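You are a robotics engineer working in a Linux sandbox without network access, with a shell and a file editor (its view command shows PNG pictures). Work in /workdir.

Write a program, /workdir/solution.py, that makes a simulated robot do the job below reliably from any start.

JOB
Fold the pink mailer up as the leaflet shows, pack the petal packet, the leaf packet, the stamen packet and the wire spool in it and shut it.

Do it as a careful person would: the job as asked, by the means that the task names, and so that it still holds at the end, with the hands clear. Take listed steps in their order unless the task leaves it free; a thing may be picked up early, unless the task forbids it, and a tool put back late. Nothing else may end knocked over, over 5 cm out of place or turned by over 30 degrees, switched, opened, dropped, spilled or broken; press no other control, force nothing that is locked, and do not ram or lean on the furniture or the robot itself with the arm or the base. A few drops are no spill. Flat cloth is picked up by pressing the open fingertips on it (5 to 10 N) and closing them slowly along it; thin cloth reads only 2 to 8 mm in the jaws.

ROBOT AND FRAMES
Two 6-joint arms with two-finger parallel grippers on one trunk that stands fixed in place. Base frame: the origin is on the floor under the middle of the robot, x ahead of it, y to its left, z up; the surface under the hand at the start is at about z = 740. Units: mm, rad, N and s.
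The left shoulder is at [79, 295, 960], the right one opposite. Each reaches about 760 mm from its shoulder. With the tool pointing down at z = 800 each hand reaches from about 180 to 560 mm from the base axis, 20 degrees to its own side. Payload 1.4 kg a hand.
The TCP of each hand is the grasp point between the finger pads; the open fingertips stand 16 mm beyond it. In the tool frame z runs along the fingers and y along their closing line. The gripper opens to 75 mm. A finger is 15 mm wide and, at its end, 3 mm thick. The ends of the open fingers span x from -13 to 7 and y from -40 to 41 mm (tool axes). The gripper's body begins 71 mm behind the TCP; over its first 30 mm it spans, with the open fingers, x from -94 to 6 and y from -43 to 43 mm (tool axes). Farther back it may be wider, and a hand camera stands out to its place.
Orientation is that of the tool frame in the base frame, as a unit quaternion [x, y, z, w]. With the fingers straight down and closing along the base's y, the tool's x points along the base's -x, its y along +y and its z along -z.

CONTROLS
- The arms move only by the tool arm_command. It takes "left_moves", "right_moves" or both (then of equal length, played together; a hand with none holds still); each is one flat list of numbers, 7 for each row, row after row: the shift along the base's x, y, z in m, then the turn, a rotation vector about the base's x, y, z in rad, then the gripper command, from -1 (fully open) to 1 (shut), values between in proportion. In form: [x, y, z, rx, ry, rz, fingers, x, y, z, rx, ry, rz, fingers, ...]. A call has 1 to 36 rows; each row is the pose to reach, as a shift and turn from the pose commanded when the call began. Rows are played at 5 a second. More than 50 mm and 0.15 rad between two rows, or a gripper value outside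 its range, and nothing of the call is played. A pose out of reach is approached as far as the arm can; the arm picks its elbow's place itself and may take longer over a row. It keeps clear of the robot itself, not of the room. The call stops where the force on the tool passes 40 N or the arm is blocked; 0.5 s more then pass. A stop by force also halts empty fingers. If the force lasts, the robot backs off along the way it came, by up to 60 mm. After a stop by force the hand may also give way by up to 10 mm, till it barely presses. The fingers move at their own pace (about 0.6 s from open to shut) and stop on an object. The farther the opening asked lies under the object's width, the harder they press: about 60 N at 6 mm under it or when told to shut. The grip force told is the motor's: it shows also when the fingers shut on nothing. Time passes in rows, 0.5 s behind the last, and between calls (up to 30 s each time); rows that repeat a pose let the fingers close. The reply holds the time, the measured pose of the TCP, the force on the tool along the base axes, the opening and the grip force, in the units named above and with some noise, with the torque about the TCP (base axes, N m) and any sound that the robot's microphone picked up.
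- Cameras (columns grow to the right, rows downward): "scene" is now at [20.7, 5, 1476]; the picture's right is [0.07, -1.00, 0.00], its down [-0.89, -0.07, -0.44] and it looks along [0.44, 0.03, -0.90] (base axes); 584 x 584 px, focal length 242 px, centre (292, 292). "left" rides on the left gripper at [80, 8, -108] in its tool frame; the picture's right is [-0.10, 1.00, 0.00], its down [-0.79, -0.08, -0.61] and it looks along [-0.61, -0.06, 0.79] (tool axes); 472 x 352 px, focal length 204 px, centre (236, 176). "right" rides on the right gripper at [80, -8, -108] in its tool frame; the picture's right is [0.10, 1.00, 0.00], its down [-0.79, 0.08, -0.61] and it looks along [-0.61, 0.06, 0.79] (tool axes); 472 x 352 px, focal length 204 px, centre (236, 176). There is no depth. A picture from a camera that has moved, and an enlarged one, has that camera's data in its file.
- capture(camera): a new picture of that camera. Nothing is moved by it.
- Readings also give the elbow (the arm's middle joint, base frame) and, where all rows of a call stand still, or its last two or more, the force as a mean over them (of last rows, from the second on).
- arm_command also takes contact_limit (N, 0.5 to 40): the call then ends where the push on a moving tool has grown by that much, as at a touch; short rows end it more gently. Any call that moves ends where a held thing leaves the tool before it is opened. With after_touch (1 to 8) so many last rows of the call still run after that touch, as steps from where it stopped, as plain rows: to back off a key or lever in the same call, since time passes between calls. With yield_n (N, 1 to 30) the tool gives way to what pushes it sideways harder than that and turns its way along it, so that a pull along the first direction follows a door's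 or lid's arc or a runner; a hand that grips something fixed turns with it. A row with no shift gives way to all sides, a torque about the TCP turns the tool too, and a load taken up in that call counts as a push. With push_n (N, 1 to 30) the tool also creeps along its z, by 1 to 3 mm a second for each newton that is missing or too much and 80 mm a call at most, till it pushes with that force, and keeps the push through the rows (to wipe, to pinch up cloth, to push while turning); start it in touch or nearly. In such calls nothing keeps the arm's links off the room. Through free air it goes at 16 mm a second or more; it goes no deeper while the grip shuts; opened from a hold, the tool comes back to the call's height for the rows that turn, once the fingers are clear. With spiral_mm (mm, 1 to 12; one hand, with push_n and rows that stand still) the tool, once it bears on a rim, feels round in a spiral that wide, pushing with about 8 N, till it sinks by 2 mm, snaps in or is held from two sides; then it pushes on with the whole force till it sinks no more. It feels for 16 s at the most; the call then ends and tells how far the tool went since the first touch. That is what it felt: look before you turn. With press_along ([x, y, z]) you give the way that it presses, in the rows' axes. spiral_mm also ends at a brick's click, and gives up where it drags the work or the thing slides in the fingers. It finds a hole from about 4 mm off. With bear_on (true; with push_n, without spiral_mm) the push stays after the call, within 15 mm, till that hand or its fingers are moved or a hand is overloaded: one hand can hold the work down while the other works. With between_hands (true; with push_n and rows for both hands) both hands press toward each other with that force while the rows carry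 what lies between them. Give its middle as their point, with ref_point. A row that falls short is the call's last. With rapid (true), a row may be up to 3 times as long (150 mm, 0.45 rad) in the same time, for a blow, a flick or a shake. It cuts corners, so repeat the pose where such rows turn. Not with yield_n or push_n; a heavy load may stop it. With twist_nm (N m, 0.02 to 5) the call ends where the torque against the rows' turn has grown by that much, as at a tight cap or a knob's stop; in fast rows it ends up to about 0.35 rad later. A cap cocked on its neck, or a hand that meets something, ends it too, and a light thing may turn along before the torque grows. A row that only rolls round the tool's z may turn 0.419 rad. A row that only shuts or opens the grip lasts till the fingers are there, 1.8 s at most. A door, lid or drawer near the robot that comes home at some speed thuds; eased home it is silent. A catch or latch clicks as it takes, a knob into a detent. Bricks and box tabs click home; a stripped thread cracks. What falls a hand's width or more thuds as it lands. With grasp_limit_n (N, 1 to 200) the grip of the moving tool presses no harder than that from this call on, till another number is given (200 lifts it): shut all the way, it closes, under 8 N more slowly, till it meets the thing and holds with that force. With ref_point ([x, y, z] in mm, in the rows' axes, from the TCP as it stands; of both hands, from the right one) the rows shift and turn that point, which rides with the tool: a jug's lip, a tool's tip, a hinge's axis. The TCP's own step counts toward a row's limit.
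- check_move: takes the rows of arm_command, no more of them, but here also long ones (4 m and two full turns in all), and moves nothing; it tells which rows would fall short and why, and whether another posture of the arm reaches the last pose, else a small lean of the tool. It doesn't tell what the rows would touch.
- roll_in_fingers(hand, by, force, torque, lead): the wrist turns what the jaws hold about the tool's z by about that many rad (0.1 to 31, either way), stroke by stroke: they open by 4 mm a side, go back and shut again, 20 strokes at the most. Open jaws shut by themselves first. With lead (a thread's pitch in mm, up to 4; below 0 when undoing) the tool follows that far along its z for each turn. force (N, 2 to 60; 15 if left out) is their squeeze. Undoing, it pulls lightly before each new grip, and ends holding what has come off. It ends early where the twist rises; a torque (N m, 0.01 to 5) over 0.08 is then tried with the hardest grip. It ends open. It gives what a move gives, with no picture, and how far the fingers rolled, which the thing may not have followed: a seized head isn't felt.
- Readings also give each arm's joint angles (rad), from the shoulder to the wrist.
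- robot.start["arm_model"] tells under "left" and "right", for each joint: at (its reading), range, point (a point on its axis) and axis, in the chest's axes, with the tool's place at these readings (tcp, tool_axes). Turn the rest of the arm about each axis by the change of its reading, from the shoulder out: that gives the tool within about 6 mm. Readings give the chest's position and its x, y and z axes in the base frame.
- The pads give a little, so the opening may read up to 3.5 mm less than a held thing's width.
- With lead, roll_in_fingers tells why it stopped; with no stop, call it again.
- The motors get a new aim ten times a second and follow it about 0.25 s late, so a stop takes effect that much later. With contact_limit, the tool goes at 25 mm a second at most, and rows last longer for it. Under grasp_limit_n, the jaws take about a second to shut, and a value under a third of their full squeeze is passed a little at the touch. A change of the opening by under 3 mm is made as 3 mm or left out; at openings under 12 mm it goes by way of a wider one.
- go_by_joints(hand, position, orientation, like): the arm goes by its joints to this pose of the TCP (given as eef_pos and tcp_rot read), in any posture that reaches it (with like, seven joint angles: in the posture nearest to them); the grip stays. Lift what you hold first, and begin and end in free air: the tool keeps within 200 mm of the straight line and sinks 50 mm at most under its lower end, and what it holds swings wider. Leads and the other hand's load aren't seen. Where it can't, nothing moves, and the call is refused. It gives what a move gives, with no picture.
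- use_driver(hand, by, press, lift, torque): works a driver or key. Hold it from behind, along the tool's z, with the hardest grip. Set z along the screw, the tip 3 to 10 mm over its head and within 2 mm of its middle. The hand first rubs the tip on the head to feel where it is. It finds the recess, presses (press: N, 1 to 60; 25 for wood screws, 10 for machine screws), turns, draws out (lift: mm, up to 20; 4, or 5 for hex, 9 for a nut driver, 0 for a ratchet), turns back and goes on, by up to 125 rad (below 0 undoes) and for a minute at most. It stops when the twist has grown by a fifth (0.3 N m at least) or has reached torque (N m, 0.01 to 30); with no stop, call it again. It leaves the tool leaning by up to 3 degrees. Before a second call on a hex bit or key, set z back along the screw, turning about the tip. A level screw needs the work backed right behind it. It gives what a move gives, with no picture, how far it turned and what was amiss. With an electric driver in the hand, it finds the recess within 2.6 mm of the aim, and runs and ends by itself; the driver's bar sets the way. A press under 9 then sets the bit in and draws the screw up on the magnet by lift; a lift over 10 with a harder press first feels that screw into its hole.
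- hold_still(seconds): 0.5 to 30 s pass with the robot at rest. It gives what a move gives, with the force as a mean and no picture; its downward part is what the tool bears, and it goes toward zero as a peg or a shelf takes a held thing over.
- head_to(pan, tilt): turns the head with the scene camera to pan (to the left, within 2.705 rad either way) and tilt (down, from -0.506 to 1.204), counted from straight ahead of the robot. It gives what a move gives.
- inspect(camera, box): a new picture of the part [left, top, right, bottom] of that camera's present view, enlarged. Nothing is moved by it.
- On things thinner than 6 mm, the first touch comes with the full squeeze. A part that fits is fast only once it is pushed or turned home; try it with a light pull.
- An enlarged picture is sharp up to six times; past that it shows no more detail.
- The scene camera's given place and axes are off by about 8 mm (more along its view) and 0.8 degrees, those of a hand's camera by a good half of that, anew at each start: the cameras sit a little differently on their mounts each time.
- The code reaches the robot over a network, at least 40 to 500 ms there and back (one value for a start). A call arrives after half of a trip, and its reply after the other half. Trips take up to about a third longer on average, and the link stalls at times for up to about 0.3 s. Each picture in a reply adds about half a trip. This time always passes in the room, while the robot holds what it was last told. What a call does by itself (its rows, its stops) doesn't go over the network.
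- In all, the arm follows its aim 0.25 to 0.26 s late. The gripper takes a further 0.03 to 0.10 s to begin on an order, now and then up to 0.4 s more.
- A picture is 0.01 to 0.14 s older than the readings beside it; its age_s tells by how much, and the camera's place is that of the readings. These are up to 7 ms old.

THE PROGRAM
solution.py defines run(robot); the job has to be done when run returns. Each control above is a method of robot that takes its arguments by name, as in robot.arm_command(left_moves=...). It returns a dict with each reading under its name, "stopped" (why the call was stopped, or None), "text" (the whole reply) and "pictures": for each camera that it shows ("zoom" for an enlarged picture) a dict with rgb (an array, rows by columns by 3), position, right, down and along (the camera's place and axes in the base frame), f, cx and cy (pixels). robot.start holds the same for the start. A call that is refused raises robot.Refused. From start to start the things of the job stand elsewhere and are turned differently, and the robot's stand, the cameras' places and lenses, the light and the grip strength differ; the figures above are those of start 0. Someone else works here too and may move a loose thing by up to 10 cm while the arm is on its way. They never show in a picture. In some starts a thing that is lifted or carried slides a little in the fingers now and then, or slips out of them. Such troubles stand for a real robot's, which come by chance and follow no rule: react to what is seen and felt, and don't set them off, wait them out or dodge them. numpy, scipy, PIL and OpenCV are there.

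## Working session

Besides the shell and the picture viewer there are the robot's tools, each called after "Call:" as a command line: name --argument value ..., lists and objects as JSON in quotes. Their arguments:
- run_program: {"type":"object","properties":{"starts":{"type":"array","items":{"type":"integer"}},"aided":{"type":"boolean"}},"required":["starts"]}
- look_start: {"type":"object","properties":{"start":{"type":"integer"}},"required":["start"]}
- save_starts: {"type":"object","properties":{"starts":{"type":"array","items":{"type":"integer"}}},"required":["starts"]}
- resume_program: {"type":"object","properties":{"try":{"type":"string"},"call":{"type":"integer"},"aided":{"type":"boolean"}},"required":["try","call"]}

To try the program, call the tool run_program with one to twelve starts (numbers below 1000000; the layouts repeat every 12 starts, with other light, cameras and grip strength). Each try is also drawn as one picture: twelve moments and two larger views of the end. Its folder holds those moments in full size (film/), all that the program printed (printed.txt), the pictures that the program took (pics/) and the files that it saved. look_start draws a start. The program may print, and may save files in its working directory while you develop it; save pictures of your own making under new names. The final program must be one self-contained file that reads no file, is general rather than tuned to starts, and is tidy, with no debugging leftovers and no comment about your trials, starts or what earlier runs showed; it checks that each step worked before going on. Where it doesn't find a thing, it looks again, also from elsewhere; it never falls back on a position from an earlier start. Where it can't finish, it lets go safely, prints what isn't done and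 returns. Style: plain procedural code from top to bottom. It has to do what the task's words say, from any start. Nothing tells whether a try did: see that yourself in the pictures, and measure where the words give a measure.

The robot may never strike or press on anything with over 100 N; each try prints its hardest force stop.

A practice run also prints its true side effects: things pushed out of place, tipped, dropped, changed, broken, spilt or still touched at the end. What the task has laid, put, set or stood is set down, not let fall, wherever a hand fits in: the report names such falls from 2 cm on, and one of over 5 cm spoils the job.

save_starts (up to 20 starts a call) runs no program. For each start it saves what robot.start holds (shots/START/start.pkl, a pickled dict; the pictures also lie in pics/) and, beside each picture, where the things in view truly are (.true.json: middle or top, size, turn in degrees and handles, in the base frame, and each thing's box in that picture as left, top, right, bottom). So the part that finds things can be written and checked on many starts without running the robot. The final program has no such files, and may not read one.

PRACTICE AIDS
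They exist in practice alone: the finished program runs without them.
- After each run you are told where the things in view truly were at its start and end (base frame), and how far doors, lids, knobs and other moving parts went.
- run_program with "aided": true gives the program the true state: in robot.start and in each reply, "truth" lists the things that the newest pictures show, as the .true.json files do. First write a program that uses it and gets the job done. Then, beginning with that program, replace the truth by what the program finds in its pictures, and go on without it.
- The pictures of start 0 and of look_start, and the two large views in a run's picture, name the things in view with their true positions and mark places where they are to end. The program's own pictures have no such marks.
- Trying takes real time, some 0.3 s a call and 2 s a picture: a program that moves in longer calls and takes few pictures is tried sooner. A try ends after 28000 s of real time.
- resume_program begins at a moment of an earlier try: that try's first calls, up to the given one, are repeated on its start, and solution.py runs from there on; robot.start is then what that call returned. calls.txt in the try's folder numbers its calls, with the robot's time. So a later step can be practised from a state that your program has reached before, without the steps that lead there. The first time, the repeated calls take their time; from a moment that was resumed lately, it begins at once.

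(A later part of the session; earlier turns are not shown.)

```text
truly, parts that move: pink mailer left lid wing turns from 90 (shut) to 0 (open) degrees: 0 at the start, 0 to 1.4 on the way, 1.3 at the end; pink mailer left back ear turns from 90 (shut) to 0 (open) degrees: 0 at the start, -43.3 to 150 on the way, 87 at the end; pink mailer lid turns from 90 (shut) to 0 (open) degrees: -0 at the start, -7.9 to 4.5 on the way, 0.7 at the end; pink mailer tuck flap turns from 90 (shut) to 0 (open) degrees: -0 at the start, -0.9 to 0.6 on the way, 0.5 at the end; pink mailer left wall top turns from 90 (shut) to 0 (open) degrees: 0 at the start, -79 to 1.7 on the way, -45.4 at the end; pink mailer back wall turns from 90 (shut) to 0 (open) degrees: -0 at the start, -0.1 to 152.1 on the way, 91.2 at the end; pink mailer left outer wall turns from 90 (shut) to 0 (open) degrees: -0 at the start, -3.5 to 90.8 on the way, 40.5 at the end; pink mailer left inner wall turns from 90 (shut) to 0 (open) degrees: 0 at the start, -1.5 to 2.7 on the way, -1.1 at the end
Setback: stopped in row 6 (left hand): the force on the tool passed its limit at 40 N (the readings are from after the stop); the commanded pose is now the measured one
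Setback: a move fell short
While the right hand drew back: a move fell short
While the right hand drew back: it found no way there; nothing moved
Setback: the front wall is not between the jaws
Setback: the front wall is not between the jaws
Setback: the front wall is not between the jaws
Setback: the front wall is not between the jaws
Setback: the front wall is not between the jaws
Not done: the walls are not all folded and locked.
Not done: still to be packed are the petal packet, the leaf packet, the stamen packet, the wire spool.
Not done: the mailer is not shut.

start 39: the program ran to its end; ended at 1214 s after 516 calls; force stops 0; side effects: none; picture: runs/066_start39/film.png
truly, at the start (base frame, mm): pink mailer middle [392.0, 37.0, 741.0], turned 115.0 degrees; petal packet middle [334.0, 346.0, 749.0], turned 26.0 degrees; pink mailer inside top [388.0, 35.0, 743.0], turned 115.0 degrees; leaf packet middle [482.0, 262.0, 748.0], turned 82.0 degrees; stamen packet middle [596.0, -251.0, 748.0], turned -68.0 degrees; wire spool middle [393.0, -253.0, 748.0], turned 167.0 degrees; pink mailer right outer wall middle [337.0, 155.0, 741.0], turned to -0.0 degrees (shut 90.0, open 0.0); pink mailer right wall top middle [322.0, 186.0, 741.0], turned to 0.0 degrees (shut 90.0, open 0.0); pink mailer right front ear middle [420.0, 182.0, 741.0], turned to -0.0 degrees (shut 90.0, open 0.0); pink mailer right inner wall middle [307.0, 217.0, 741.0], turned to 0.0 degrees (shut 90.0, open 0.0); pink mailer right back ear middle [263.0, 109.0, 741.0], turned to 0.0 degrees (shut 90.0, open 0.0); pink mailer left lid wing middle [281.0, -137.0, 741.0], turned to 0.0 degrees (shut 90.0, open 0.0); pink mailer left back ear middle [365.0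, -108.0, 741.0], turned to 0.0 degrees (shut 90.0, open 0.0); pink mailer front wall middle [471.0, 74.0, 741.0], turned to 0.0 degrees (shut 90.0, open 0.0); pink mailer back wall middle [312.0, 0.0, 741.0], turned to -0.0 degrees (shut 90.0, open 0.0); pink mailer lid middle [234.0, -37.0, 741.0], turned to -0.0 degrees (shut 90.0, open 0.0)
truly, at the end (base frame, mm): pink mailer middle [552.0, -4.0, 741.0], turned -87.0 degrees; pink mailer right wall top middle [558.0, -99.0, 805.0], turned to 80.3 degrees (shut 90.0, open 0.0); pink mailer left wall top middle [546.0, 91.0, 805.0], turned to 81.0 degrees (shut 90.0, open 0.0); pink mailer right outer wall middle [558.0, -102.0, 773.0], turned to 89.6 degrees (shut 90.0, open 0.0); pink mailer right inner wall middle [557.0, -95.0, 775.0], turned to 99.0 degrees (shut 90.0, open 0.0); pink mailer left outer wall middle [546.0, 95.0, 773.0], turned to 89.7 degrees (shut 90.0, open 0.0); pink mailer right lid wing middle [558.0, -91.0, 779.0], turned to 89.0 degrees (shut 90.0, open 0.0); pink mailer left inner wall middle [546.0, 88.0, 775.0], turned to 98.9 degrees (shut 90.0, open 0.0); pink mailer left lid wing middle [548.0, 84.0, 779.0], turned to 88.3 degrees (shut 90.0, open 0.0); pink mailer front wall middle [495.0, -7.0, 773.0], turned to 89.3 degrees (shut 90.0, open 0.0); pink mailer tuck flap middle [498.0, -7.0, 772.0], turned to 88.1 degrees (shut 90.0, open 0.0)
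truly, parts that move: pink mailer right outer wall turns from 90 (shut) to 0 (open) degrees: -0 at the start, -0 to 90.4 on the way, 89.6 at the end; pink mailer right wall top turns from 90 (shut) to 0 (open) degrees: 0 at the start, -0.3 to 92.1 on the way, 80.3 at the end; pink mailer right front ear turns from 90 (shut) to 0 (open) degrees: -0 at the start, -4.5 to 151.4 on the way, 89.5 at the end; pink mailer right inner wall turns from 90 (shut) to 0 (open) degrees: 0 at the start, -0.1 to 108.1 on the way, 99 at the end; pink mailer right back ear turns from 90 (shut) to 0 (open) degrees: 0 at the start, -45.4 to 149.7 on the way, 89.5 at the end; pink mailer left lid wing turns from 90 (shut) to 0 (open) degrees: 0 at the start, -0.2 to 90.6 on the way, 88.3 at the end; pink mailer left back ear turns from 90 (shut) to 0 (open) degrees: 0 at the start, -45.4 to 147.9 on the way, 89.5 at the end; pink mailer front wall turns from 90 (shut) to 0 (open) degrees: 0 at the start, 0 to 137 on the way, 89.3 at the end
Setback: stopped in row 12 (right hand): the held thing left the tool; the commanded pose is now the measured one
The mailer is folded, packed and shut.

start 40: the program ran to its end; ended at 1185 s after 485 calls; force stops 1, the hardest at 40 N; side effects: none; picture: runs/066_start40/film.png
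truly, at the start (base frame, mm): pink mailer middle [457.0, -83.0, 741.0], turned -87.0 degrees; petal packet middle [401.0, 248.0, 749.0], turned -6.0 degrees; pink mailer inside top [461.0, -82.0, 743.0], turned -87.0 degrees; leaf packet middle [579.0, 212.0, 748.0], turned -8.0 degrees; stamen packet middle [587.0, -330.0, 748.0], turned -20.0 degrees; wire spool middle [418.0, -429.0, 748.0], turned 154.0 degrees; pink mailer right front ear middle [376.0, -207.0, 741.0], turned to -0.0 degrees (shut 90.0, open 0.0); pink mailer right outer wall middle [463.0, -212.0, 741.0], turned to -0.0 degrees (shut 90.0, open 0.0); pink mailer front wall middle [369.0, -87.0, 741.0], turned to 0.0 degrees (shut 90.0, open 0.0); pink mailer right wall top middle [465.0, -247.0, 741.0], turned to 0.0 degrees (shut 90.0, open 0.0); pink mailer right inner wall middle [467.0, -281.0, 741.0], turned to 0.0 degrees (shut 90.0, open 0.0); pink mailer left front ear middle [364.0, 33.0, 741.0], turned to -0.0 degrees (shut 90.0, open 0.0); pink mailer left wall top middle [448.0, 82.0, 741.0], turned to 0.0 degrees (shut 90.0, open 0.0); pink mailer left inner wall middle [447.0, 116.0, 741.0], turned to 0.0 degrees (shut 90.0, open 0.0); pink mailer left outer wall middle [450.0, 47.0, 741.0], turned to -0.0 degrees (shut 90.0, open 0.0); pink mailer right back ear middle [549.0, -198.0, 741.0], turned to 0.0 degrees (shut 90.0, open 0.0)
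truly, at the end (base frame, mm): pink mailer middle [547.0, -2.0, 741.0], turned -85.0 degrees; pink mailer left wall top middle [539.0, 93.0, 805.0], turned to 82.5 degrees (shut 90.0, open 0.0); pink mailer right wall top middle [555.0, -96.0, 805.0], turned to 80.6 degrees (shut 90.0, open 0.0); pink mailer left outer wall middle [539.0, 97.0, 773.0], turned to 89.6 degrees (shut 90.0, open 0.0); pink mailer left inner wall middle [539.0, 90.0, 774.0], turned to 97.5 degrees (shut 90.0, open 0.0); pink mailer left lid wing middle [540.0, 86.0, 779.0], turned to 88.3 degrees (shut 90.0, open 0.0); pink mailer right outer wall middle [555.0, -100.0, 773.0], turned to 89.6 degrees (shut 90.0, open 0.0); pink mailer right inner wall middle [555.0, -93.0, 775.0], turned to 98.7 degrees (shut 90.0, open 0.0); pink mailer right lid wing middle [555.0, -89.0, 779.0], turned to 89.0 degrees (shut 90.0, open 0.0); pink mailer front wall middle [490.0, -6.0, 773.0], turned to 89.2 degrees (shut 90.0, open 0.0); pink mailer tuck flap middle [493.0, -6.0, 772.0], turned to 88.3 degrees (shut 90.0, open 0.0)
truly, parts that move: pink mailer right front ear turns from 90 (shut) to 0 (open) degrees: -0 at the start, -4.5 to 150.7 on the way, 89.5 at the end; pink mailer right outer wall turns from 90 (shut) to 0 (open) degrees: -0 at the start, -0 to 90.1 on the way, 89.6 at the end; pink mailer front wall turns from 90 (shut) to 0 (open) degrees: 0 at the start, 0 to 137 on the way, 89.2 at the end; pink mailer right wall top turns from 90 (shut) to 0 (open) degrees: 0 at the start, 0 to 97.4 on the way, 80.6 at the end; pink mailer right inner wall turns from 90 (shut) to 0 (open) degrees: 0 at the start, 0 to 109.1 on the way, 98.7 at the end; pink mailer left front ear turns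 from 90 (shut) to 0 (open) degrees: -0 at the start, -4.5 to 151.4 on the way, 89.5 at the end; pink mailer left wall top turns from 90 (shut) to 0 (open) degrees: 0 at the start, -0.5 to 98.8 on the way, 82.5 at the end; pink mailer left inner wall turns from 90 (shut) to 0 (open) degrees: 0 at the start, 0 to 110.1 on the way, 97.5 at the end
Setback: stopped in row 9 (right hand): the force on the tool passed its limit at 40 N (the readings are from after the stop); the commanded pose is now the measured one
The mailer is folded, packed and shut.

start 41: the program ran to its end; ended at 1448 s after 592 calls; force stops 1, the hardest at 40 N; side effects: none; picture: runs/066_start41/film.png
truly, at the start (base frame, mm): pink mailer middle [375.0, 28.0, 741.0], turned -63.0 degrees; petal packet middle [414.0, 375.0, 749.0], turned 166.0 degrees; pink mailer inside top [379.0, 29.0, 743.0], turned -63.0 degrees; leaf packet middle [560.0, 277.0, 748.0], turned -22.0 degrees; stamen packet middle [419.0, -349.0, 748.0], turned -17.0 degrees; wire spool middle [609.0, -137.0, 748.0], turned 54.0 degrees; pink mailer left outer wall middle [315.0, 143.0, 741.0], turned to -0.0 degrees (shut 90.0, open 0.0); pink mailer left back ear middle [397.0, 174.0, 741.0], turned to 0.0 degrees (shut 90.0, open 0.0); pink mailer right front ear middle [353.0, -119.0, 741.0], turned to -0.0 degrees (shut 90.0, open 0.0); pink mailer left wall top middle [300.0, 174.0, 741.0], turned to 0.0 degrees (shut 90.0, open 0.0); pink mailer left inner wall middle [284.0, 205.0, 741.0], turned to 0.0 degrees (shut 90.0, open 0.0); pink mailer front wall middle [297.0, -13.0, 741.0], turned to 0.0 degrees (shut 90.0, open 0.0); pink mailer left front ear middle [243.0,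 95.0, 741.0], turned to -0.0 degrees (shut 90.0, open 0.0); pink mailer back wall middle [453.0, 68.0, 741.0], turned to -0.0 degrees (shut 90.0, open 0.0); pink mailer left lid wing middle [480.0, 206.0, 741.0], turned to 0.0 degrees (shut 90.0, open 0.0); pink mailer right outer wall middle [435.0, -88.0, 741.0], turned to -0.0 degrees (shut 90.0, open 0.0)
truly, at the end (base frame, mm): pink mailer middle [557.0, -12.0, 741.0], turned -93.0 degrees; pink mailer right wall top middle [553.0, -107.0, 805.0], turned to 80.2 degrees (shut 90.0, open 0.0); pink mailer right outer wall middle [553.0, -110.0, 773.0], turned to 89.6 degrees (shut 90.0, open 0.0); pink mailer left wall top middle [562.0, 83.0, 805.0], turned to 83.1 degrees (shut 90.0, open 0.0); pink mailer right inner wall middle [553.0, -103.0, 775.0], turned to 99.1 degrees (shut 90.0, open 0.0); pink mailer right lid wing middle [555.0, -99.0, 779.0], turned to 89.0 degrees (shut 90.0, open 0.0); pink mailer left outer wall middle [562.0, 87.0, 773.0], turned to 89.6 degrees (shut 90.0, open 0.0); pink mailer left inner wall middle [562.0, 80.0, 774.0], turned to 96.4 degrees (shut 90.0, open 0.0); pink mailer left lid wing middle [563.0, 76.0, 779.0], turned to 88.8 degrees (shut 90.0, open 0.0); pink mailer front wall middle [501.0, -9.0, 773.0], turned to 89.4 degrees (shut 90.0, open 0.0); pink mailer tuck flap middle [504.0, -9.0, 772.0], turned to 88.1 degrees (shut 90.0, open 0.0)
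truly, parts that move: pink mailer left outer wall turns from 90 (shut) to 0 (open) degrees: -0 at the start, -0.2 to 90.4 on the way, 89.6 at the end; pink mailer left back ear turns from 90 (shut) to 0 (open) degrees: 0 at the start, -33.3 to 153.4 on the way, 89.5 at the end; pink mailer right front ear turns from 90 (shut) to 0 (open) degrees: -0 at the start, -9.8 to 154.9 on the way, 89.5 at the end; pink mailer left wall top turns from 90 (shut) to 0 (open) degrees: 0 at the start, -0.6 to 98.4 on the way, 83.1 at the end; pink mailer left inner wall turns from 90 (shut) to 0 (open) degrees: 0 at the start, 0 to 104.4 on the way, 96.4 at the end; pink mailer front wall turns from 90 (shut) to 0 (open) degrees: 0 at the start, 0 to 139.7 on the way, 89.4 at the end; pink mailer left front ear turns from 90 (shut) to 0 (open) degrees: -0 at the start, -9.8 to 151.2 on the way, 89.5 at the end; pink mailer back wall turns from 90 (shut) to 0 (open) degrees: -0 at the start, -0 to 149.5 on the way, 90.9 at the end
Setback: stopped in row 28 (left hand): the arm was blocked (hand on something outside); the commanded pose is now the measured one
While the left hand drew back: stopped in row 11 (left hand): the arm was blocked; the commanded pose is now the measured one
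Setback: stopped in row 22 (left hand): the force on the tool passed its limit at 40 N (the readings are from after the stop); the commanded pose is now the measured one
While the left hand drew back: stopped in row 11 (left hand): the arm was blocked; the commanded pose is now the measured one
Setback: stopped in row 27 (left hand): the arm was blocked (hand on something outside); the commanded pose is now the measured one
While the left hand drew back: stopped in row 11 (left hand): the arm was blocked; the commanded pose is now the measured one
Setback: stopped in row 28 (left hand): the arm was blocked (hand on something outside); the commanded pose is now the measured one
While the left hand drew back: stopped in row 10 (left hand): the arm was blocked; the commanded pose is now the measured one
Setback: stopped in row 27 (left hand): the arm was blocked (hand on something outside); the commanded pose is now the measured one
While the left hand drew back: stopped in row 10 (left hand): the arm was blocked; the commanded pose is now the measured one
Setback: stopped in row 13 (left hand): the arm was blocked; the commanded pose is now the measured one
The mailer is folded, packed and shut.

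start 42: the program ran to its end; ended at 297 s after 246 calls; force stops 0; side effects: none; picture: runs/066_start42/film.png
truly, at the start (base frame, mm): pink mailer middle [472.0, -49.0, 741.0], turned -109.0 degrees; petal packet middle [362.0, 204.0, 749.0], turned 80.0 degrees; pink mailer inside top [476.0, -50.0, 743.0], turned -109.0 degrees; leaf packet middle [599.0, 268.0, 748.0], turned -51.0 degrees; stamen packet middle [490.0, -348.0, 748.0], turned 105.0 degrees; wire spool middle [378.0, -328.0, 748.0], turned -147.0 degrees; pink mailer right front ear middle [351.0, -134.0, 741.0], turned to -0.0 degrees (shut 90.0, open 0.0); pink mailer right outer wall middle [429.0, -172.0, 741.0], turned to -0.0 degrees (shut 90.0, open 0.0); pink mailer right wall top middle [418.0, -205.0, 741.0], turned to 0.0 degrees (shut 90.0, open 0.0); pink mailer right inner wall middle [406.0, -237.0, 741.0], turned to 0.0 degrees (shut 90.0, open 0.0); pink mailer front wall middle [389.0, -20.0, 741.0], turned to 0.0 degrees (shut 90.0, open 0.0); pink mailer right back ear middle [514.0, -191.0, 741.0], turned to 0.0 degrees (shut 90.0, open 0.0); pink mailer back wall middle [555.0, -78.0, 741.0], turned to -0.0 degrees (shut 90.0, open 0.0); pink mailer left front ear middle [430.0, 93.0, 741.0], turned to -0.0 degrees (shut 90.0, open 0.0); pink mailer right lid wing middle [601.0, -211.0, 741.0], turned to 0.0 degrees (shut 90.0, open 0.0); pink mailer left outer wall middle [515.0, 74.0, 741.0], turned to -0.0 degrees (shut 90.0, open 0.0)
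truly, at the end (base frame, mm): pink mailer middle [472.0, -49.0, 741.0], turned -109.0 degrees; petal packet middle [362.0, 204.0, 749.0], turned 80.0 degrees; pink mailer inside top [476.0, -50.0, 743.0], turned -109.0 degrees; leaf packet middle [599.0, 266.0, 758.0], turned -50.0 degrees; stamen packet middle [403.0, -439.0, 748.0], turned 1.0 degrees; wire spool middle [512.0, -437.0, 748.0], turned -117.0 degrees; pink mailer right inner wall middle [406.0, -237.0, 741.0], turned to 0.0 degrees (shut 90.0, open 0.0); pink mailer right wall top middle [418.0, -205.0, 741.0], turned to 0.0 degrees (shut 90.0, open 0.0); pink mailer right outer wall middle [429.0, -172.0, 741.0], turned to -0.0 degrees (shut 90.0, open 0.0); pink mailer right front ear middle [351.0, -134.0, 741.0], turned to -0.0 degrees (shut 90.0, open 0.0); pink mailer right back ear middle [514.0, -191.0, 741.0], turned to 0.0 degrees (shut 90.0, open 0.0); pink mailer left front ear middle [430.0, 93.0, 741.0], turned to -0.0 degrees (shut 90.0, open 0.0); pink mailer right lid wing middle [601.0, -211.0, 741.0], turned to 0.0 degrees (shut 90.0, open 0.0); pink mailer left inner wall middle [538.0, 139.0, 741.0], turned to 0.0 degrees (shut 90.0, open 0.0); pink mailer left wall top middle [527.0, 106.0, 741.0], turned to 0.0 degrees (shut 90.0, open 0.0); pink mailer front wall middle [389.0, -20.0, 741.0], turned to 0.0 degrees (shut 90.0, open 0.0)
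truly, parts that move: pink mailer right front ear turns from 90 (shut) to 0 (open) degrees: -0 at the start, -0 to -0 on the way, -0 at the end; pink mailer right outer wall turns from 90 (shut) to 0 (open) degrees: -0 at the start, -0 to -0 on the way, -0 at the end; pink mailer right wall top turns from 90 (shut) to 0 (open) degrees: 0 at the start, 0 to 0 on the way, 0 at the end; pink mailer right inner wall turns from 90 (shut) to 0 (open) degrees: 0 at the start, 0 to 0 on the way, 0 at the end; pink mailer front wall turns from 90 (shut) to 0 (open) degrees: 0 at the start, 0 to 0 on the way, 0 at the end; pink mailer right back ear turns from 90 (shut) to 0 (open) degrees: 0 at the start, 0 to 0 on the way, 0 at the end; pink mailer back wall turns from 90 (shut) to 0 (open) degrees: -0 at the start, -0 to -0 on the way, -0 at the end; pink mailer left front ear turns from 90 (shut) to 0 (open) degrees: -0 at the start, -0 to -0 on the way, -0 at the end
Setback: the leaf packet could not be gripped
Setback: the leaf packet could not be gripped
Setback: the leaf packet could not be gripped
Setback: the leaf packet could not be gripped
Setback: the leaf packet could not be gripped
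Setback: the leaf packet could not be gripped
Setback: the leaf packet could not be gripped
Not done: the walls are not all folded and locked.
Not done: still to be packed are the petal packet, the leaf packet, the stamen packet, the wire spool.
Not done: the mailer is not shut.

start 43: the program ran to its end; ended at 1116 s after 450 calls; force stops 1, the hardest at 40 N; side effects: none; picture: runs/066_start43/film.png
truly, at the start (base frame, mm): pink mailer middle [469.0, -69.0, 741.0], turned -126.0 degrees; petal packet middle [461.0, 170.0, 749.0], turned 114.0 degrees; pink mailer inside top [472.0, -71.0, 743.0], turned -126.0 degrees; leaf packet middle [555.0, 212.0, 748.0], turned -96.0 degrees; stamen packet middle [414.0, -343.0, 748.0], turned 97.0 degrees; pink mailer right inner wall middle [350.0, -229.0, 741.0], turned to 0.0 degrees (shut 90.0, open 0.0); pink mailer right wall top middle [371.0, -201.0, 741.0], turned to 0.0 degrees (shut 90.0, open 0.0); pink mailer right outer wall middle [391.0, -173.0, 741.0], turned to -0.0 degrees (shut 90.0, open 0.0); pink mailer right front ear middle [328.0, -114.0, 741.0], turned to -0.0 degrees (shut 90.0, open 0.0); pink mailer right back ear middle [467.0, -217.0, 741.0], turned to 0.0 degrees (shut 90.0, open 0.0); pink mailer right lid wing middle [544.0, -261.0, 741.0], turned to 0.0 degrees (shut 90.0, open 0.0); pink mailer front wall middle [398.0, -17.0, 741.0], turned to 0.0 degrees (shut 90.0, open 0.0); pink mailer back wall middle [540.0, -121.0, 741.0], turned to -0.0 degrees (shut 90.0, open 0.0); pink mailer lid middle [609.0, -172.0, 741.0], turned to -0.0 degrees (shut 90.0, open 0.0); pink mailer left front ear middle [470.0, 79.0, 741.0], turned to -0.0 degrees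 (shut 90.0, open 0.0)
truly, at the end (base frame, mm): pink mailer middle [537.0, -4.0, 741.0], turned -87.0 degrees; pink mailer left wall top middle [532.0, 91.0, 805.0], turned to 82.5 degrees (shut 90.0, open 0.0); pink mailer right wall top middle [542.0, -99.0, 805.0], turned to 80.5 degrees (shut 90.0, open 0.0); pink mailer left outer wall middle [532.0, 94.0, 773.0], turned to 89.6 degrees (shut 90.0, open 0.0); pink mailer left inner wall middle [532.0, 87.0, 774.0], turned to 97.6 degrees (shut 90.0, open 0.0); pink mailer left lid wing middle [534.0, 83.0, 779.0], turned to 88.2 degrees (shut 90.0, open 0.0); pink mailer right outer wall middle [543.0, -103.0, 773.0], turned to 89.6 degrees (shut 90.0, open 0.0); pink mailer right inner wall middle [542.0, -96.0, 775.0], turned to 98.8 degrees (shut 90.0, open 0.0); pink mailer right lid wing middle [543.0, -92.0, 779.0], turned to 89.0 degrees (shut 90.0, open 0.0); pink mailer front wall middle [480.0, -7.0, 773.0], turned to 89.2 degrees (shut 90.0, open 0.0); pink mailer tuck flap middle [484.0, -7.0, 772.0], turned to 88.3 degrees (shut 90.0, open 0.0)
truly, parts that move: pink mailer right inner wall turns from 90 (shut) to 0 (open) degrees: 0 at the start, 0 to 103.5 on the way, 98.8 at the end; pink mailer right wall top turns from 90 (shut) to 0 (open) degrees: 0 at the start, 0 to 92.2 on the way, 80.5 at the end; pink mailer right outer wall turns from 90 (shut) to 0 (open) degrees: -0 at the start, -0 to 89.9 on the way, 89.6 at the end; pink mailer right front ear turns from 90 (shut) to 0 (open) degrees: -0 at the start, -6.7 to 148.6 on the way, 89.5 at the end; pink mailer right back ear turns from 90 (shut) to 0 (open) degrees: 0 at the start, -37.9 to 149.3 on the way, 89.5 at the end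; pink mailer right lid wing turns from 90 (shut) to 0 (open) degrees: 0 at the start, -25.9 to 90.7 on the way, 89 at the end; pink mailer front wall turns from 90 (shut) to 0 (open) degrees: 0 at the start, 0 to 138.2 on the way, 89.2 at the end; pink mailer back wall turns from 90 (shut) to 0 (open) degrees: -0 at the start, -0 to 150.7 on the way, 91.1 at the end
Setback: stopped in row 3 (right hand): the held thing left the tool; the commanded pose is now the measured one
Setback: stopped in row 6 (right hand): the force on the tool passed its limit at 40 N (the readings are from after the stop); the commanded pose is now the measured one
The mailer is folded, packed and shut.

start 44: the program ran to its end; ended at 1169 s after 474 calls; force stops 0; side effects: none; picture: runs/066_start44/film.png
truly, at the start (base frame, mm): pink mailer middle [336.0, -20.0, 741.0], turned -173.0 degrees; petal packet middle [299.0, 227.0, 749.0], turned -92.0 degrees; pink mailer inside top [337.0, -24.0, 743.0], turned -173.0 degrees; leaf packet middle [505.0, 178.0, 748.0], turned -134.0 degrees; stamen packet middle [447.0, -442.0, 748.0], turned -155.0 degrees; wire spool middle [223.0, -444.0, 748.0], turned 158.0 degrees; pink mailer tuck flap middle [367.0, -275.0, 741.0], turned to -0.0 degrees (shut 90.0, open 0.0); pink mailer front wall middle [326.0, 67.0, 741.0], turned to 0.0 degrees (shut 90.0, open 0.0); pink mailer right front ear middle [207.0, 52.0, 741.0], turned to -0.0 degrees (shut 90.0, open 0.0); pink mailer right lid wing middle [248.0, -207.0, 741.0], turned to 0.0 degrees (shut 90.0, open 0.0); pink mailer lid middle [357.0, -193.0, 741.0], turned to -0.0 degrees (shut 90.0, open 0.0); pink mailer right outer wall middle [207.0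, -36.0, 741.0], turned to -0.0 degrees (shut 90.0, open 0.0); pink mailer right wall top middle [172.0, -40.0, 741.0], turned to -0.0 degrees (shut 90.0, open 0.0); pink mailer back wall middle [347.0, -108.0, 741.0], turned to -0.0 degrees (shut 90.0, open 0.0); pink mailer right back ear middle [227.0, -121.0, 741.0], turned to 0.0 degrees (shut 90.0, open 0.0); pink mailer right inner wall middle [138.0, -44.0, 741.0], turned to -0.0 degrees (shut 90.0, open 0.0)
truly, at the end (base frame, mm): pink mailer middle [547.0, -8.0, 741.0], turned -89.0 degrees; pink mailer right wall top middle [549.0, -103.0, 805.0], turned to 80.1 degrees (shut 90.0, open 0.0); pink mailer left front ear middle [513.0, 87.0, 772.0], turned to 89.5 degrees (shut 90.0, open 0.0); pink mailer left wall top middle [545.0, 87.0, 805.0], turned to 81.3 degrees (shut 90.0, open 0.0); pink mailer right outer wall middle [549.0, -106.0, 773.0], turned to 89.6 degrees (shut 90.0, open 0.0); pink mailer right inner wall middle [549.0, -99.0, 775.0], turned to 99.2 degrees (shut 90.0, open 0.0); pink mailer right lid wing middle [549.0, -95.0, 779.0], turned to 89.0 degrees (shut 90.0, open 0.0); pink mailer left outer wall middle [545.0, 91.0, 773.0], turned to 89.7 degrees (shut 90.0, open 0.0); pink mailer left inner wall middle [545.0, 84.0, 775.0], turned to 98.9 degrees (shut 90.0, open 0.0); pink mailer left lid wing middle [546.0, 80.0, 779.0], turned to 88.1 degrees (shut 90.0, open 0.0); pink mailer front wall middle [490.0, -9.0, 773.0], turned to 89.2 degrees (shut 90.0, open 0.0); pink mailer tuck flap middle [493.0, -9.0, 772.0], turned to 88.4 degrees (shut 90.0, open 0.0)
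truly, parts that move: pink mailer tuck flap turns from 90 (shut) to 0 (open) degrees: -0 at the start, -3.5 to 115.6 on the way, 88.4 at the end; pink mailer front wall turns from 90 (shut) to 0 (open) degrees: 0 at the start, -0.1 to 137.6 on the way, 89.2 at the end; pink mailer right front ear turns from 90 (shut) to 0 (open) degrees: -0 at the start, -5.6 to 155.2 on the way, 89.5 at the end; pink mailer right lid wing turns from 90 (shut) to 0 (open) degrees: 0 at the start, -26.2 to 91 on the way, 89 at the end; pink mailer lid turns from 90 (shut) to 0 (open) degrees: -0 at the start, -16.2 to 91.2 on the way, 91.2 at the end; pink mailer right outer wall turns from 90 (shut) to 0 (open) degrees: -0 at the start, -0 to 90.4 on the way, 89.6 at the end; pink mailer right wall top turns from 90 (shut) to 0 (open) degrees: -0 at the start, -0 to 91.1 on the way, 80.1 at the end; pink mailer back wall turns from 90 (shut) to 0 (open) degrees: -0 at the start, -0.1 to 152.6 on the way, 91.2 at the end
Setback: stopped in row 3 (right hand): the held thing left the tool; the commanded pose is now the measured one
Setback: stopped in row 33 (right hand): the held thing left the tool; the commanded pose is now the measured one
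The mailer is folded, packed and shut.

start 45: the program ran to its end; ended at 1142 s after 442 calls; force stops 0; side effects: none; picture: runs/066_start45/film.png
truly, at the start (base frame, mm): pink mailer middle [390.0, -11.0, 741.0], turned -133.0 degrees; petal packet middle [468.0, 311.0, 749.0], turned 5.0 degrees; pink mailer inside top [393.0, -13.0, 743.0], turned -133.0 degrees; leaf packet middle [357.0, 245.0, 748.0], turned 74.0 degrees; stamen packet middle [286.0, -356.0, 748.0], turned 32.0 degrees; wire spool middle [362.0, -353.0, 748.0], turned 48.0 degrees; pink mailer right outer wall middle [302.0, -106.0, 741.0], turned to -0.0 degrees (shut 90.0, open 0.0); pink mailer right wall top middle [278.0, -132.0, 741.0], turned to 0.0 degrees (shut 90.0, open 0.0); pink mailer front wall middle [325.0, 49.0, 741.0], turned to 0.0 degrees (shut 90.0, open 0.0); pink mailer right inner wall middle [255.0, -157.0, 741.0], turned to 0.0 degrees (shut 90.0, open 0.0); pink mailer right back ear middle [372.0, -158.0, 741.0], turned to 0.0 degrees (shut 90.0, open 0.0); pink mailer left front ear middle [407.0, 136.0, 741.0], turned to -0.0 degrees (shut 90.0, open 0.0); pink mailer right front ear middle [245.0, -40.0, 741.0], turned to -0.0 degrees (shut 90.0, open 0.0); pink mailer back wall middle [455.0, -71.0, 741.0], turned to -0.0 degrees (shut 90.0, open 0.0); pink mailer right lid wing middle [443.0, -210.0, 741.0], turned to 0.0 degrees (shut 90.0, open 0.0); pink mailer left outer wall middle [478.0, 85.0, 741.0], turned to -0.0 degrees (shut 90.0, open 0.0)
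truly, at the end (base frame, mm): pink mailer middle [536.0, 13.0, 741.0], turned -89.0 degrees; pink mailer right wall top middle [539.0, -82.0, 805.0], turned to 80.7 degrees (shut 90.0, open 0.0); pink mailer left wall top middle [534.0, 108.0, 805.0], turned to 84.9 degrees (shut 90.0, open 0.0); pink mailer right outer wall middle [539.0, -85.0, 773.0], turned to 89.6 degrees (shut 90.0, open 0.0); pink mailer right inner wall middle [538.0, -78.0, 775.0], turned to 98.6 degrees (shut 90.0, open 0.0); pink mailer right lid wing middle [539.0, -74.0, 779.0], turned to 89.0 degrees (shut 90.0, open 0.0); pink mailer left outer wall middle [534.0, 112.0, 773.0], turned to 89.6 degrees (shut 90.0, open 0.0); pink mailer left inner wall middle [534.0, 105.0, 774.0], turned to 94.7 degrees (shut 90.0, open 0.0); pink mailer left lid wing middle [536.0, 101.0, 779.0], turned to 88.7 degrees (shut 90.0, open 0.0); pink mailer front wall middle [480.0, 12.0, 773.0], turned to 89.2 degrees (shut 90.0, open 0.0); pink mailer tuck flap middle [483.0, 12.0, 772.0], turned to 88.4 degrees (shut 90.0, open 0.0)
truly, parts that move: pink mailer right outer wall turns from 90 (shut) to 0 (open) degrees: -0 at the start, -0 to 90.4 on the way, 89.6 at the end; pink mailer right wall top turns from 90 (shut) to 0 (open) degrees: 0 at the start, 0 to 97.7 on the way, 80.7 at the end; pink mailer front wall turns from 90 (shut) to 0 (open) degrees: 0 at the start, 0 to 138.9 on the way, 89.2 at the end; pink mailer right inner wall turns from 90 (shut) to 0 (open) degrees: 0 at the start, -0.1 to 108.9 on the way, 98.6 at the end; pink mailer right back ear turns from 90 (shut) to 0 (open) degrees: 0 at the start, -41.4 to 151.1 on the way, 89.5 at the end; pink mailer left front ear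 turns from 90 (shut) to 0 (open) degrees: -0 at the start, -8.2 to 150.1 on the way, 89.5 at the end; pink mailer right front ear turns from 90 (shut) to 0 (open) degrees: -0 at the start, -8.2 to 152.4 on the way, 89.5 at the end; pink mailer back wall turns from 90 (shut) to 0 (open) degrees: -0 at the start, -0 to 151.6 on the way, 91.2 at the end
The mailer is folded, packed and shut.

start 46: the program ran to its end; ended at 1296 s after 527 calls; force stops 0; side effects: none; picture: runs/066_start46/film.png
truly, at the start (base frame, mm): pink mailer middle [338.0, 95.0, 741.0], turned -96.0 degrees; petal packet middle [455.0, 385.0, 749.0], turned -42.0 degrees; pink mailer inside top [342.0, 94.0, 743.0], turned -96.0 degrees; leaf packet middle [326.0, 397.0, 748.0], turned -118.0 degrees; stamen packet middle [490.0, -230.0, 748.0], turned -122.0 degrees; wire spool middle [298.0, -198.0, 748.0], turned -51.0 degrees; pink mailer right front ear middle [240.0, -16.0, 741.0], turned to -0.0 degrees (shut 90.0, open 0.0); pink mailer left outer wall middle [351.0, 224.0, 741.0], turned to -0.0 degrees (shut 90.0, open 0.0); pink mailer left wall top middle [355.0, 259.0, 741.0], turned to 0.0 degrees (shut 90.0, open 0.0); pink mailer left front ear middle [264.0, 223.0, 741.0], turned to -0.0 degrees (shut 90.0, open 0.0); pink mailer right outer wall middle [325.0, -35.0, 741.0], turned to -0.0 degrees (shut 90.0, open 0.0); pink mailer left inner wall middle [358.0, 293.0, 741.0], turned to 0.0 degrees (shut 90.0, open 0.0); pink mailer right wall top middle [322.0, -69.0, 741.0], turned to 0.0 degrees (shut 90.0, open 0.0); pink mailer right inner wall middle [318.0, -104.0, 741.0], turned to 0.0 degrees (shut 90.0, open 0.0); pink mailer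 front wall middle [251.0, 103.0, 741.0], turned to 0.0 degrees (shut 90.0, open 0.0); pink mailer left back ear middle [436.0, 205.0, 741.0], turned to 0.0 degrees (shut 90.0, open 0.0)
truly, at the end (base frame, mm): pink mailer middle [536.0, 4.0, 741.0], turned -88.0 degrees; pink mailer right wall top middle [538.0, -91.0, 805.0], turned to 80.9 degrees (shut 90.0, open 0.0); pink mailer left wall top middle [533.0, 99.0, 805.0], turned to 83.3 degrees (shut 90.0, open 0.0); pink mailer right outer wall middle [539.0, -94.0, 773.0], turned to 89.6 degrees (shut 90.0, open 0.0); pink mailer left outer wall middle [533.0, 103.0, 773.0], turned to 89.6 degrees (shut 90.0, open 0.0); pink mailer right inner wall middle [538.0, -87.0, 775.0], turned to 98.4 degrees (shut 90.0, open 0.0); pink mailer right lid wing middle [539.0, -83.0, 779.0], turned to 89.0 degrees (shut 90.0, open 0.0); pink mailer left inner wall middle [533.0, 96.0, 774.0], turned to 97.0 degrees (shut 90.0, open 0.0); pink mailer left lid wing middle [535.0, 92.0, 779.0], turned to 87.9 degrees (shut 90.0, open 0.0); pink mailer front wall middle [479.0, 3.0, 773.0], turned to 89.3 degrees (shut 90.0, open 0.0); pink mailer tuck flap middle [482.0, 3.0, 772.0], turned to 88.3 degrees (shut 90.0, open 0.0)
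truly, parts that move: pink mailer right front ear turns from 90 (shut) to 0 (open) degrees: -0 at the start, -6.8 to 155.2 on the way, 89.5 at the end; pink mailer left outer wall turns from 90 (shut) to 0 (open) degrees: -0 at the start, -0.1 to 90.4 on the way, 89.6 at the end; pink mailer left wall top turns from 90 (shut) to 0 (open) degrees: 0 at the start, -0.4 to 99.5 on the way, 83.3 at the end; pink mailer left front ear turns from 90 (shut) to 0 (open) degrees: -0 at the start, -6.8 to 150.2 on the way, 89.5 at the end; pink mailer right outer wall turns from 90 (shut) to 0 (open) degrees: -0 at the start, -0 to 90.4 on the way, 89.6 at the end; pink mailer left inner wall turns from 90 (shut) to 0 (open) degrees: 0 at the start, -1.2 to 110.9 on the way, 97 at the end; pink mailer right wall top turns from 90 (shut) to 0 (open) degrees: 0 at the start, 0 to 94.8 on the way, 80.9 at the end; pink mailer right inner wall turns from 90 (shut) to 0 (open) degrees: 0 at the start, -0.1 to 110.3 on the way, 98.4 at the end
The mailer is folded, packed and shut.

start 47: the program ran to its end; ended at 1106 s after 436 calls; force stops 0; side effects: none; picture: runs/066_start47/film.png
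truly, at the start (base frame, mm): pink mailer middle [376.0, -20.0, 741.0], turned -168.0 degrees; petal packet middle [261.0, 221.0, 749.0], turned -69.0 degrees; pink mailer inside top [377.0, -23.0, 743.0], turned -168.0 degrees; leaf packet middle [398.0, 224.0, 748.0], turned 54.0 degrees; stamen packet middle [590.0, -398.0, 748.0], turned -154.0 degrees; wire spool middle [343.0, -364.0, 748.0], turned -127.0 degrees; pink mailer right lid wing middle [305.0, -214.0, 741.0], turned to 0.0 degrees (shut 90.0, open 0.0); pink mailer lid middle [413.0, -190.0, 741.0], turned to -0.0 degrees (shut 90.0, open 0.0); pink mailer right back ear middle [277.0, -130.0, 741.0], turned to 0.0 degrees (shut 90.0, open 0.0); pink mailer tuck flap middle [431.0, -271.0, 741.0], turned to -0.0 degrees (shut 90.0, open 0.0); pink mailer back wall middle [395.0, -106.0, 741.0], turned to -0.0 degrees (shut 90.0, open 0.0); pink mailer right outer wall middle [249.0, -47.0, 741.0], turned to -0.0 degrees (shut 90.0, open 0.0); pink mailer right front ear middle [240.0, 40.0, 741.0], turned to -0.0 degrees (shut 90.0, open 0.0); pink mailer left lid wing middle [521.0, -167.0, 741.0], turned to 0.0 degrees (shut 90.0, open 0.0); pink mailer right wall top middle [215.0, -55.0, 741.0], turned to -0.0 degrees (shut 90.0, open 0.0); pink mailer front wall middle [357.0, 66.0, 741.0], turned to 0.0 degrees (shut 90.0, open 0.0)
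truly, at the end (base frame, mm): pink mailer middle [539.0, -5.0, 741.0], turned -88.0 degrees; pink mailer right wall top middle [543.0, -100.0, 805.0], turned to 79.9 degrees (shut 90.0, open 0.0); pink mailer left wall top middle [535.0, 90.0, 805.0], turned to 83.5 degrees (shut 90.0, open 0.0); pink mailer right outer wall middle [543.0, -104.0, 773.0], turned to 89.6 degrees (shut 90.0, open 0.0); pink mailer right inner wall middle [543.0, -97.0, 775.0], turned to 99.3 degrees (shut 90.0, open 0.0); pink mailer right lid wing middle [543.0, -92.0, 779.0], turned to 89.0 degrees (shut 90.0, open 0.0); pink mailer left outer wall middle [535.0, 93.0, 773.0], turned to 89.6 degrees (shut 90.0, open 0.0); pink mailer left inner wall middle [535.0, 86.0, 774.0], turned to 96.1 degrees (shut 90.0, open 0.0); pink mailer left lid wing middle [536.0, 82.0, 779.0], turned to 88.8 degrees (shut 90.0, open 0.0); pink mailer front wall middle [482.0, -8.0, 773.0], turned to 89.2 degrees (shut 90.0, open 0.0); pink mailer tuck flap middle [485.0, -7.0, 772.0], turned to 88.3 degrees (shut 90.0, open 0.0); pink mailer lid middle [539.0, -5.0, 802.0], turned to 91.3 degrees (shut 90.0, open 0.0)
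truly, parts that move: pink mailer right lid wing turns from 90 (shut) to 0 (open) degrees: 0 at the start, -25.1 to 91.6 on the way, 89 at the end; pink mailer lid turns from 90 (shut) to 0 (open) degrees: -0 at the start, -13.1 to 91.3 on the way, 91.3 at the end; pink mailer right back ear turns from 90 (shut) to 0 (open) degrees: 0 at the start, -40.4 to 152 on the way, 89.5 at the end; pink mailer tuck flap turns from 90 (shut) to 0 (open) degrees: -0 at the start, -0.7 to 112.6 on the way, 88.3 at the end; pink mailer back wall turns from 90 (shut) to 0 (open) degrees: -0 at the start, -0.1 to 151.3 on the way, 91.2 at the end; pink mailer right outer wall turns from 90 (shut) to 0 (open) degrees: -0 at the start, -0 to 90.4 on the way, 89.6 at the end; pink mailer right front ear turns from 90 (shut) to 0 (open) degrees: -0 at the start, -9.6 to 151.9 on the way, 89.5 at the end; pink mailer left lid wing turns from 90 (shut) to 0 (open) degrees: 0 at the start, -4.1 to 90.8 on the way, 88.8 at the end
The mailer is folded, packed and shut.
```

```bash
cd /workdir; for s in 36 37 38 39 40 41 42 43 44 45 46 47; do echo "== $s: $(grep STEP runs/066_start$s/log.txt | awk '{printf "%s%s ", $2, ($3=="left"?"L":($3=="right"?"R":""))}' | sed 's/slide_blank/sl/g; s/raise_/r_/g; s/fold_/f_/g')"; grep -B2 SETBACK runs/066_start$s/log.txt | grep '#' | cut -c1-150 | head -6; done
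```

```text
== 36: calibrate park park park park sl sl sl r_front f_front r_back f_back f_earsR f_earsL r_sideR right_lidR f_sideR press_sideR r_sideL f_sideL press_sideL pack pack pack pack f_tuck f_wings tuck_in 
  #345 pinch_side:8 l(-93,-6,26) e(2,2,-1) g8.9 f0 ff21 | LS=73 LI=107
== 37: calibrate park park park sl sl r_front f_front r_back f_back f_earsR f_earsL r_sideR right_lidR f_sideR right_lidR f_sideR r_sideL f_sideL pack pack pack pack f_tuck f_wings tuck_in 
== 38: calibrate park park sl sl sl sl sl r_front f_front r_back f_back f_earsR f_earsL r_sideR right_lidR f_sideR f_earsR f_earsL f_earsR f_earsR f_earsR f_earsR f_earsR 
  #287 pinch_side:3 r(93,-6,26) e(-2,2,-1) g8.6 f1 ff36 | RS=69 RI=111
  #324 take_panel:2 r(127,-36,115) e(89,32,93) g60.1 f3 | 
  #336 take_panel:2 l(-40,-69,21) e(-2,-1,-1) g60.4 f3 | K=91 LO=43 x=299 y=-127 b=-19 tilt=90
  #337 take_panel:3 l(-36,-65,24) e(2,2,1) g0.0 f3 | 
  #350 take_panel:2 l(-39,-69,23) e(-1,-1,0) g60.1 f3 | LO=41 x=319 y=-146 b=-21
  #351 take_panel:3 l(-37,-66,24) e(1,2,2) g0.0 f4 | 
== 39: calibrate park park park park sl sl sl sl sl r_front f_front r_back f_back f_earsR f_earsL r_sideR r_sideR right_lidR f_sideR press_sideR r_sideL f_sideL pack pack pack pack f_tuck f_wings tuck_in press_lid 
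  #490 tuck_in:17 r(-16,-40,79) e(4,-2,-6) g32.0 f3 | lid=73 tuck=109
== 40: calibrate park park park sl sl sl sl r_front r_front f_front r_back f_back f_earsR f_earsL r_sideR right_lidR f_sideR press_sideR r_sideL f_sideL press_sideL pack pack pack pack f_tuck f_wings tuck_in 
  #162 get_under_front:10 r(81,-86,-3) e(1,-1,-4) g63.9 f4 | 
== 41: calibrate park park park park sl sl sl r_front f_front r_back f_back bring f_back bring f_back bring f_back bring f_back bring f_back f_earsR f_earsL r_sideR right_lidR f_sideR r_sideL f_sideL pack pack pack pack f_tuck f_wings tuck_in press_lid press_lid press_lid 
  #201 fold_back:10 r(7,123,58) e(2,-1,-5) g0.0 f1 l(-199,5,-49) e(-1,15,-51) g52.0 f5 STRETCH0.3 | lid=1
  #223 fold_back:10 r(17,179,58) e(12,51,-1) g0.0 f3 l(-182,-27,-65) e(16,-17,-67) g51.8 f4 STRETCH0.3 | 
  #245 fold_back:10 r(7,127,53) e(2,-3,-5) g0.0 f1 l(-192,-11,-54) e(6,-1,-56) g51.5 f3 STRETCH0.3 | 
  #267 fold_back:10 r(7,123,58) e(2,-2,-5) g0.0 f1 l(-190,-17,-56) e(8,-7,-58) g51.8 f7 STRETCH0.3 | x=391 b=-44
  #289 fold_back:10 r(6,125,55) e(1,-2,-5) g0.0 f0 l(-189,-16,-69) e(9,-6,-71) g52.2 f4 STRETCH0.3 | 
== 42: calibrate park park park park park park park park park 
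  #99 take_thing:15 l(-341,8,3) e(-3,-2,-3) g63.7 f1 STRETCH0.5 | 
  #100 take_thing:16 l(-341,9,3) e(-2,-2,-3) g16.3 f7 STRETCH0.7 | 
  #121 take_thing:7 l(-339,24,48) e(2,1,2) g64.4 f7 | 
  #142 take_thing:7 l(-341,21,45) e(1,-2,-1) g63.0 f7 | 
  #163 take_thing:7 l(-343,21,46) e(-2,-2,0) g63.0 f7 | 
  #184 take_thing:7 l(-342,23,47) e(-0,-0,1) g63.0 f6 | 
== 43: calibrate park park park park sl sl r_front f_front r_back f_back f_earsR f_earsL r_sideR right_lidR f_sideR press_sideR r_sideL f_sideL press_sideL pack pack pack pack f_tuck f_wings tuck_in 
  #273 pinch_side:3 r(95,-8,22) e(-0,0,-5) g18.4 f0 ff0 | RI=104 RS=76
  #320 pinch_side:3 l(-92,-9,24) e(3,-1,-3) g8.7 f1 ff40 | LS=73 y=2
== 44: calibrate park park sl sl r_front f_front r_back f_back f_earsR f_earsL r_sideR right_lidR f_sideR right_lidR f_sideR press_sideR r_sideL f_sideL pack pack pack park pack f_tuck f_wings tuck_in 
  #241 pinch_side:3 r(90,-9,24) e(-5,-1,-3) g16.4 f2 ff4 | RS=76 RI=94
  #387 set_down:2 r(41,9,21) e(-2,-2,11) g1.4 f1 | x=409 y=6
== 45: calibrate park park park park sl r_front f_front r_back f_back f_earsR f_earsL r_sideR right_lidR f_sideR r_sideL f_sideL pack pack pack pack f_tuck f_wings tuck_in 
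== 46: calibrate park park park park sl sl sl sl r_front f_front r_back f_back f_earsR f_earsL r_sideR right_lidR f_sideR press_sideR r_sideL f_sideL f_sideL press_sideL pack pack pack pack f_tuck f_wings tuck_in 
== 47: calibrate park park park park sl r_front f_front r_back f_back f_earsR f_earsL r_sideR right_lidR f_sideR press_sideR r_sideL f_sideL pack pack pack pack f_tuck f_wings tuck_in 
```

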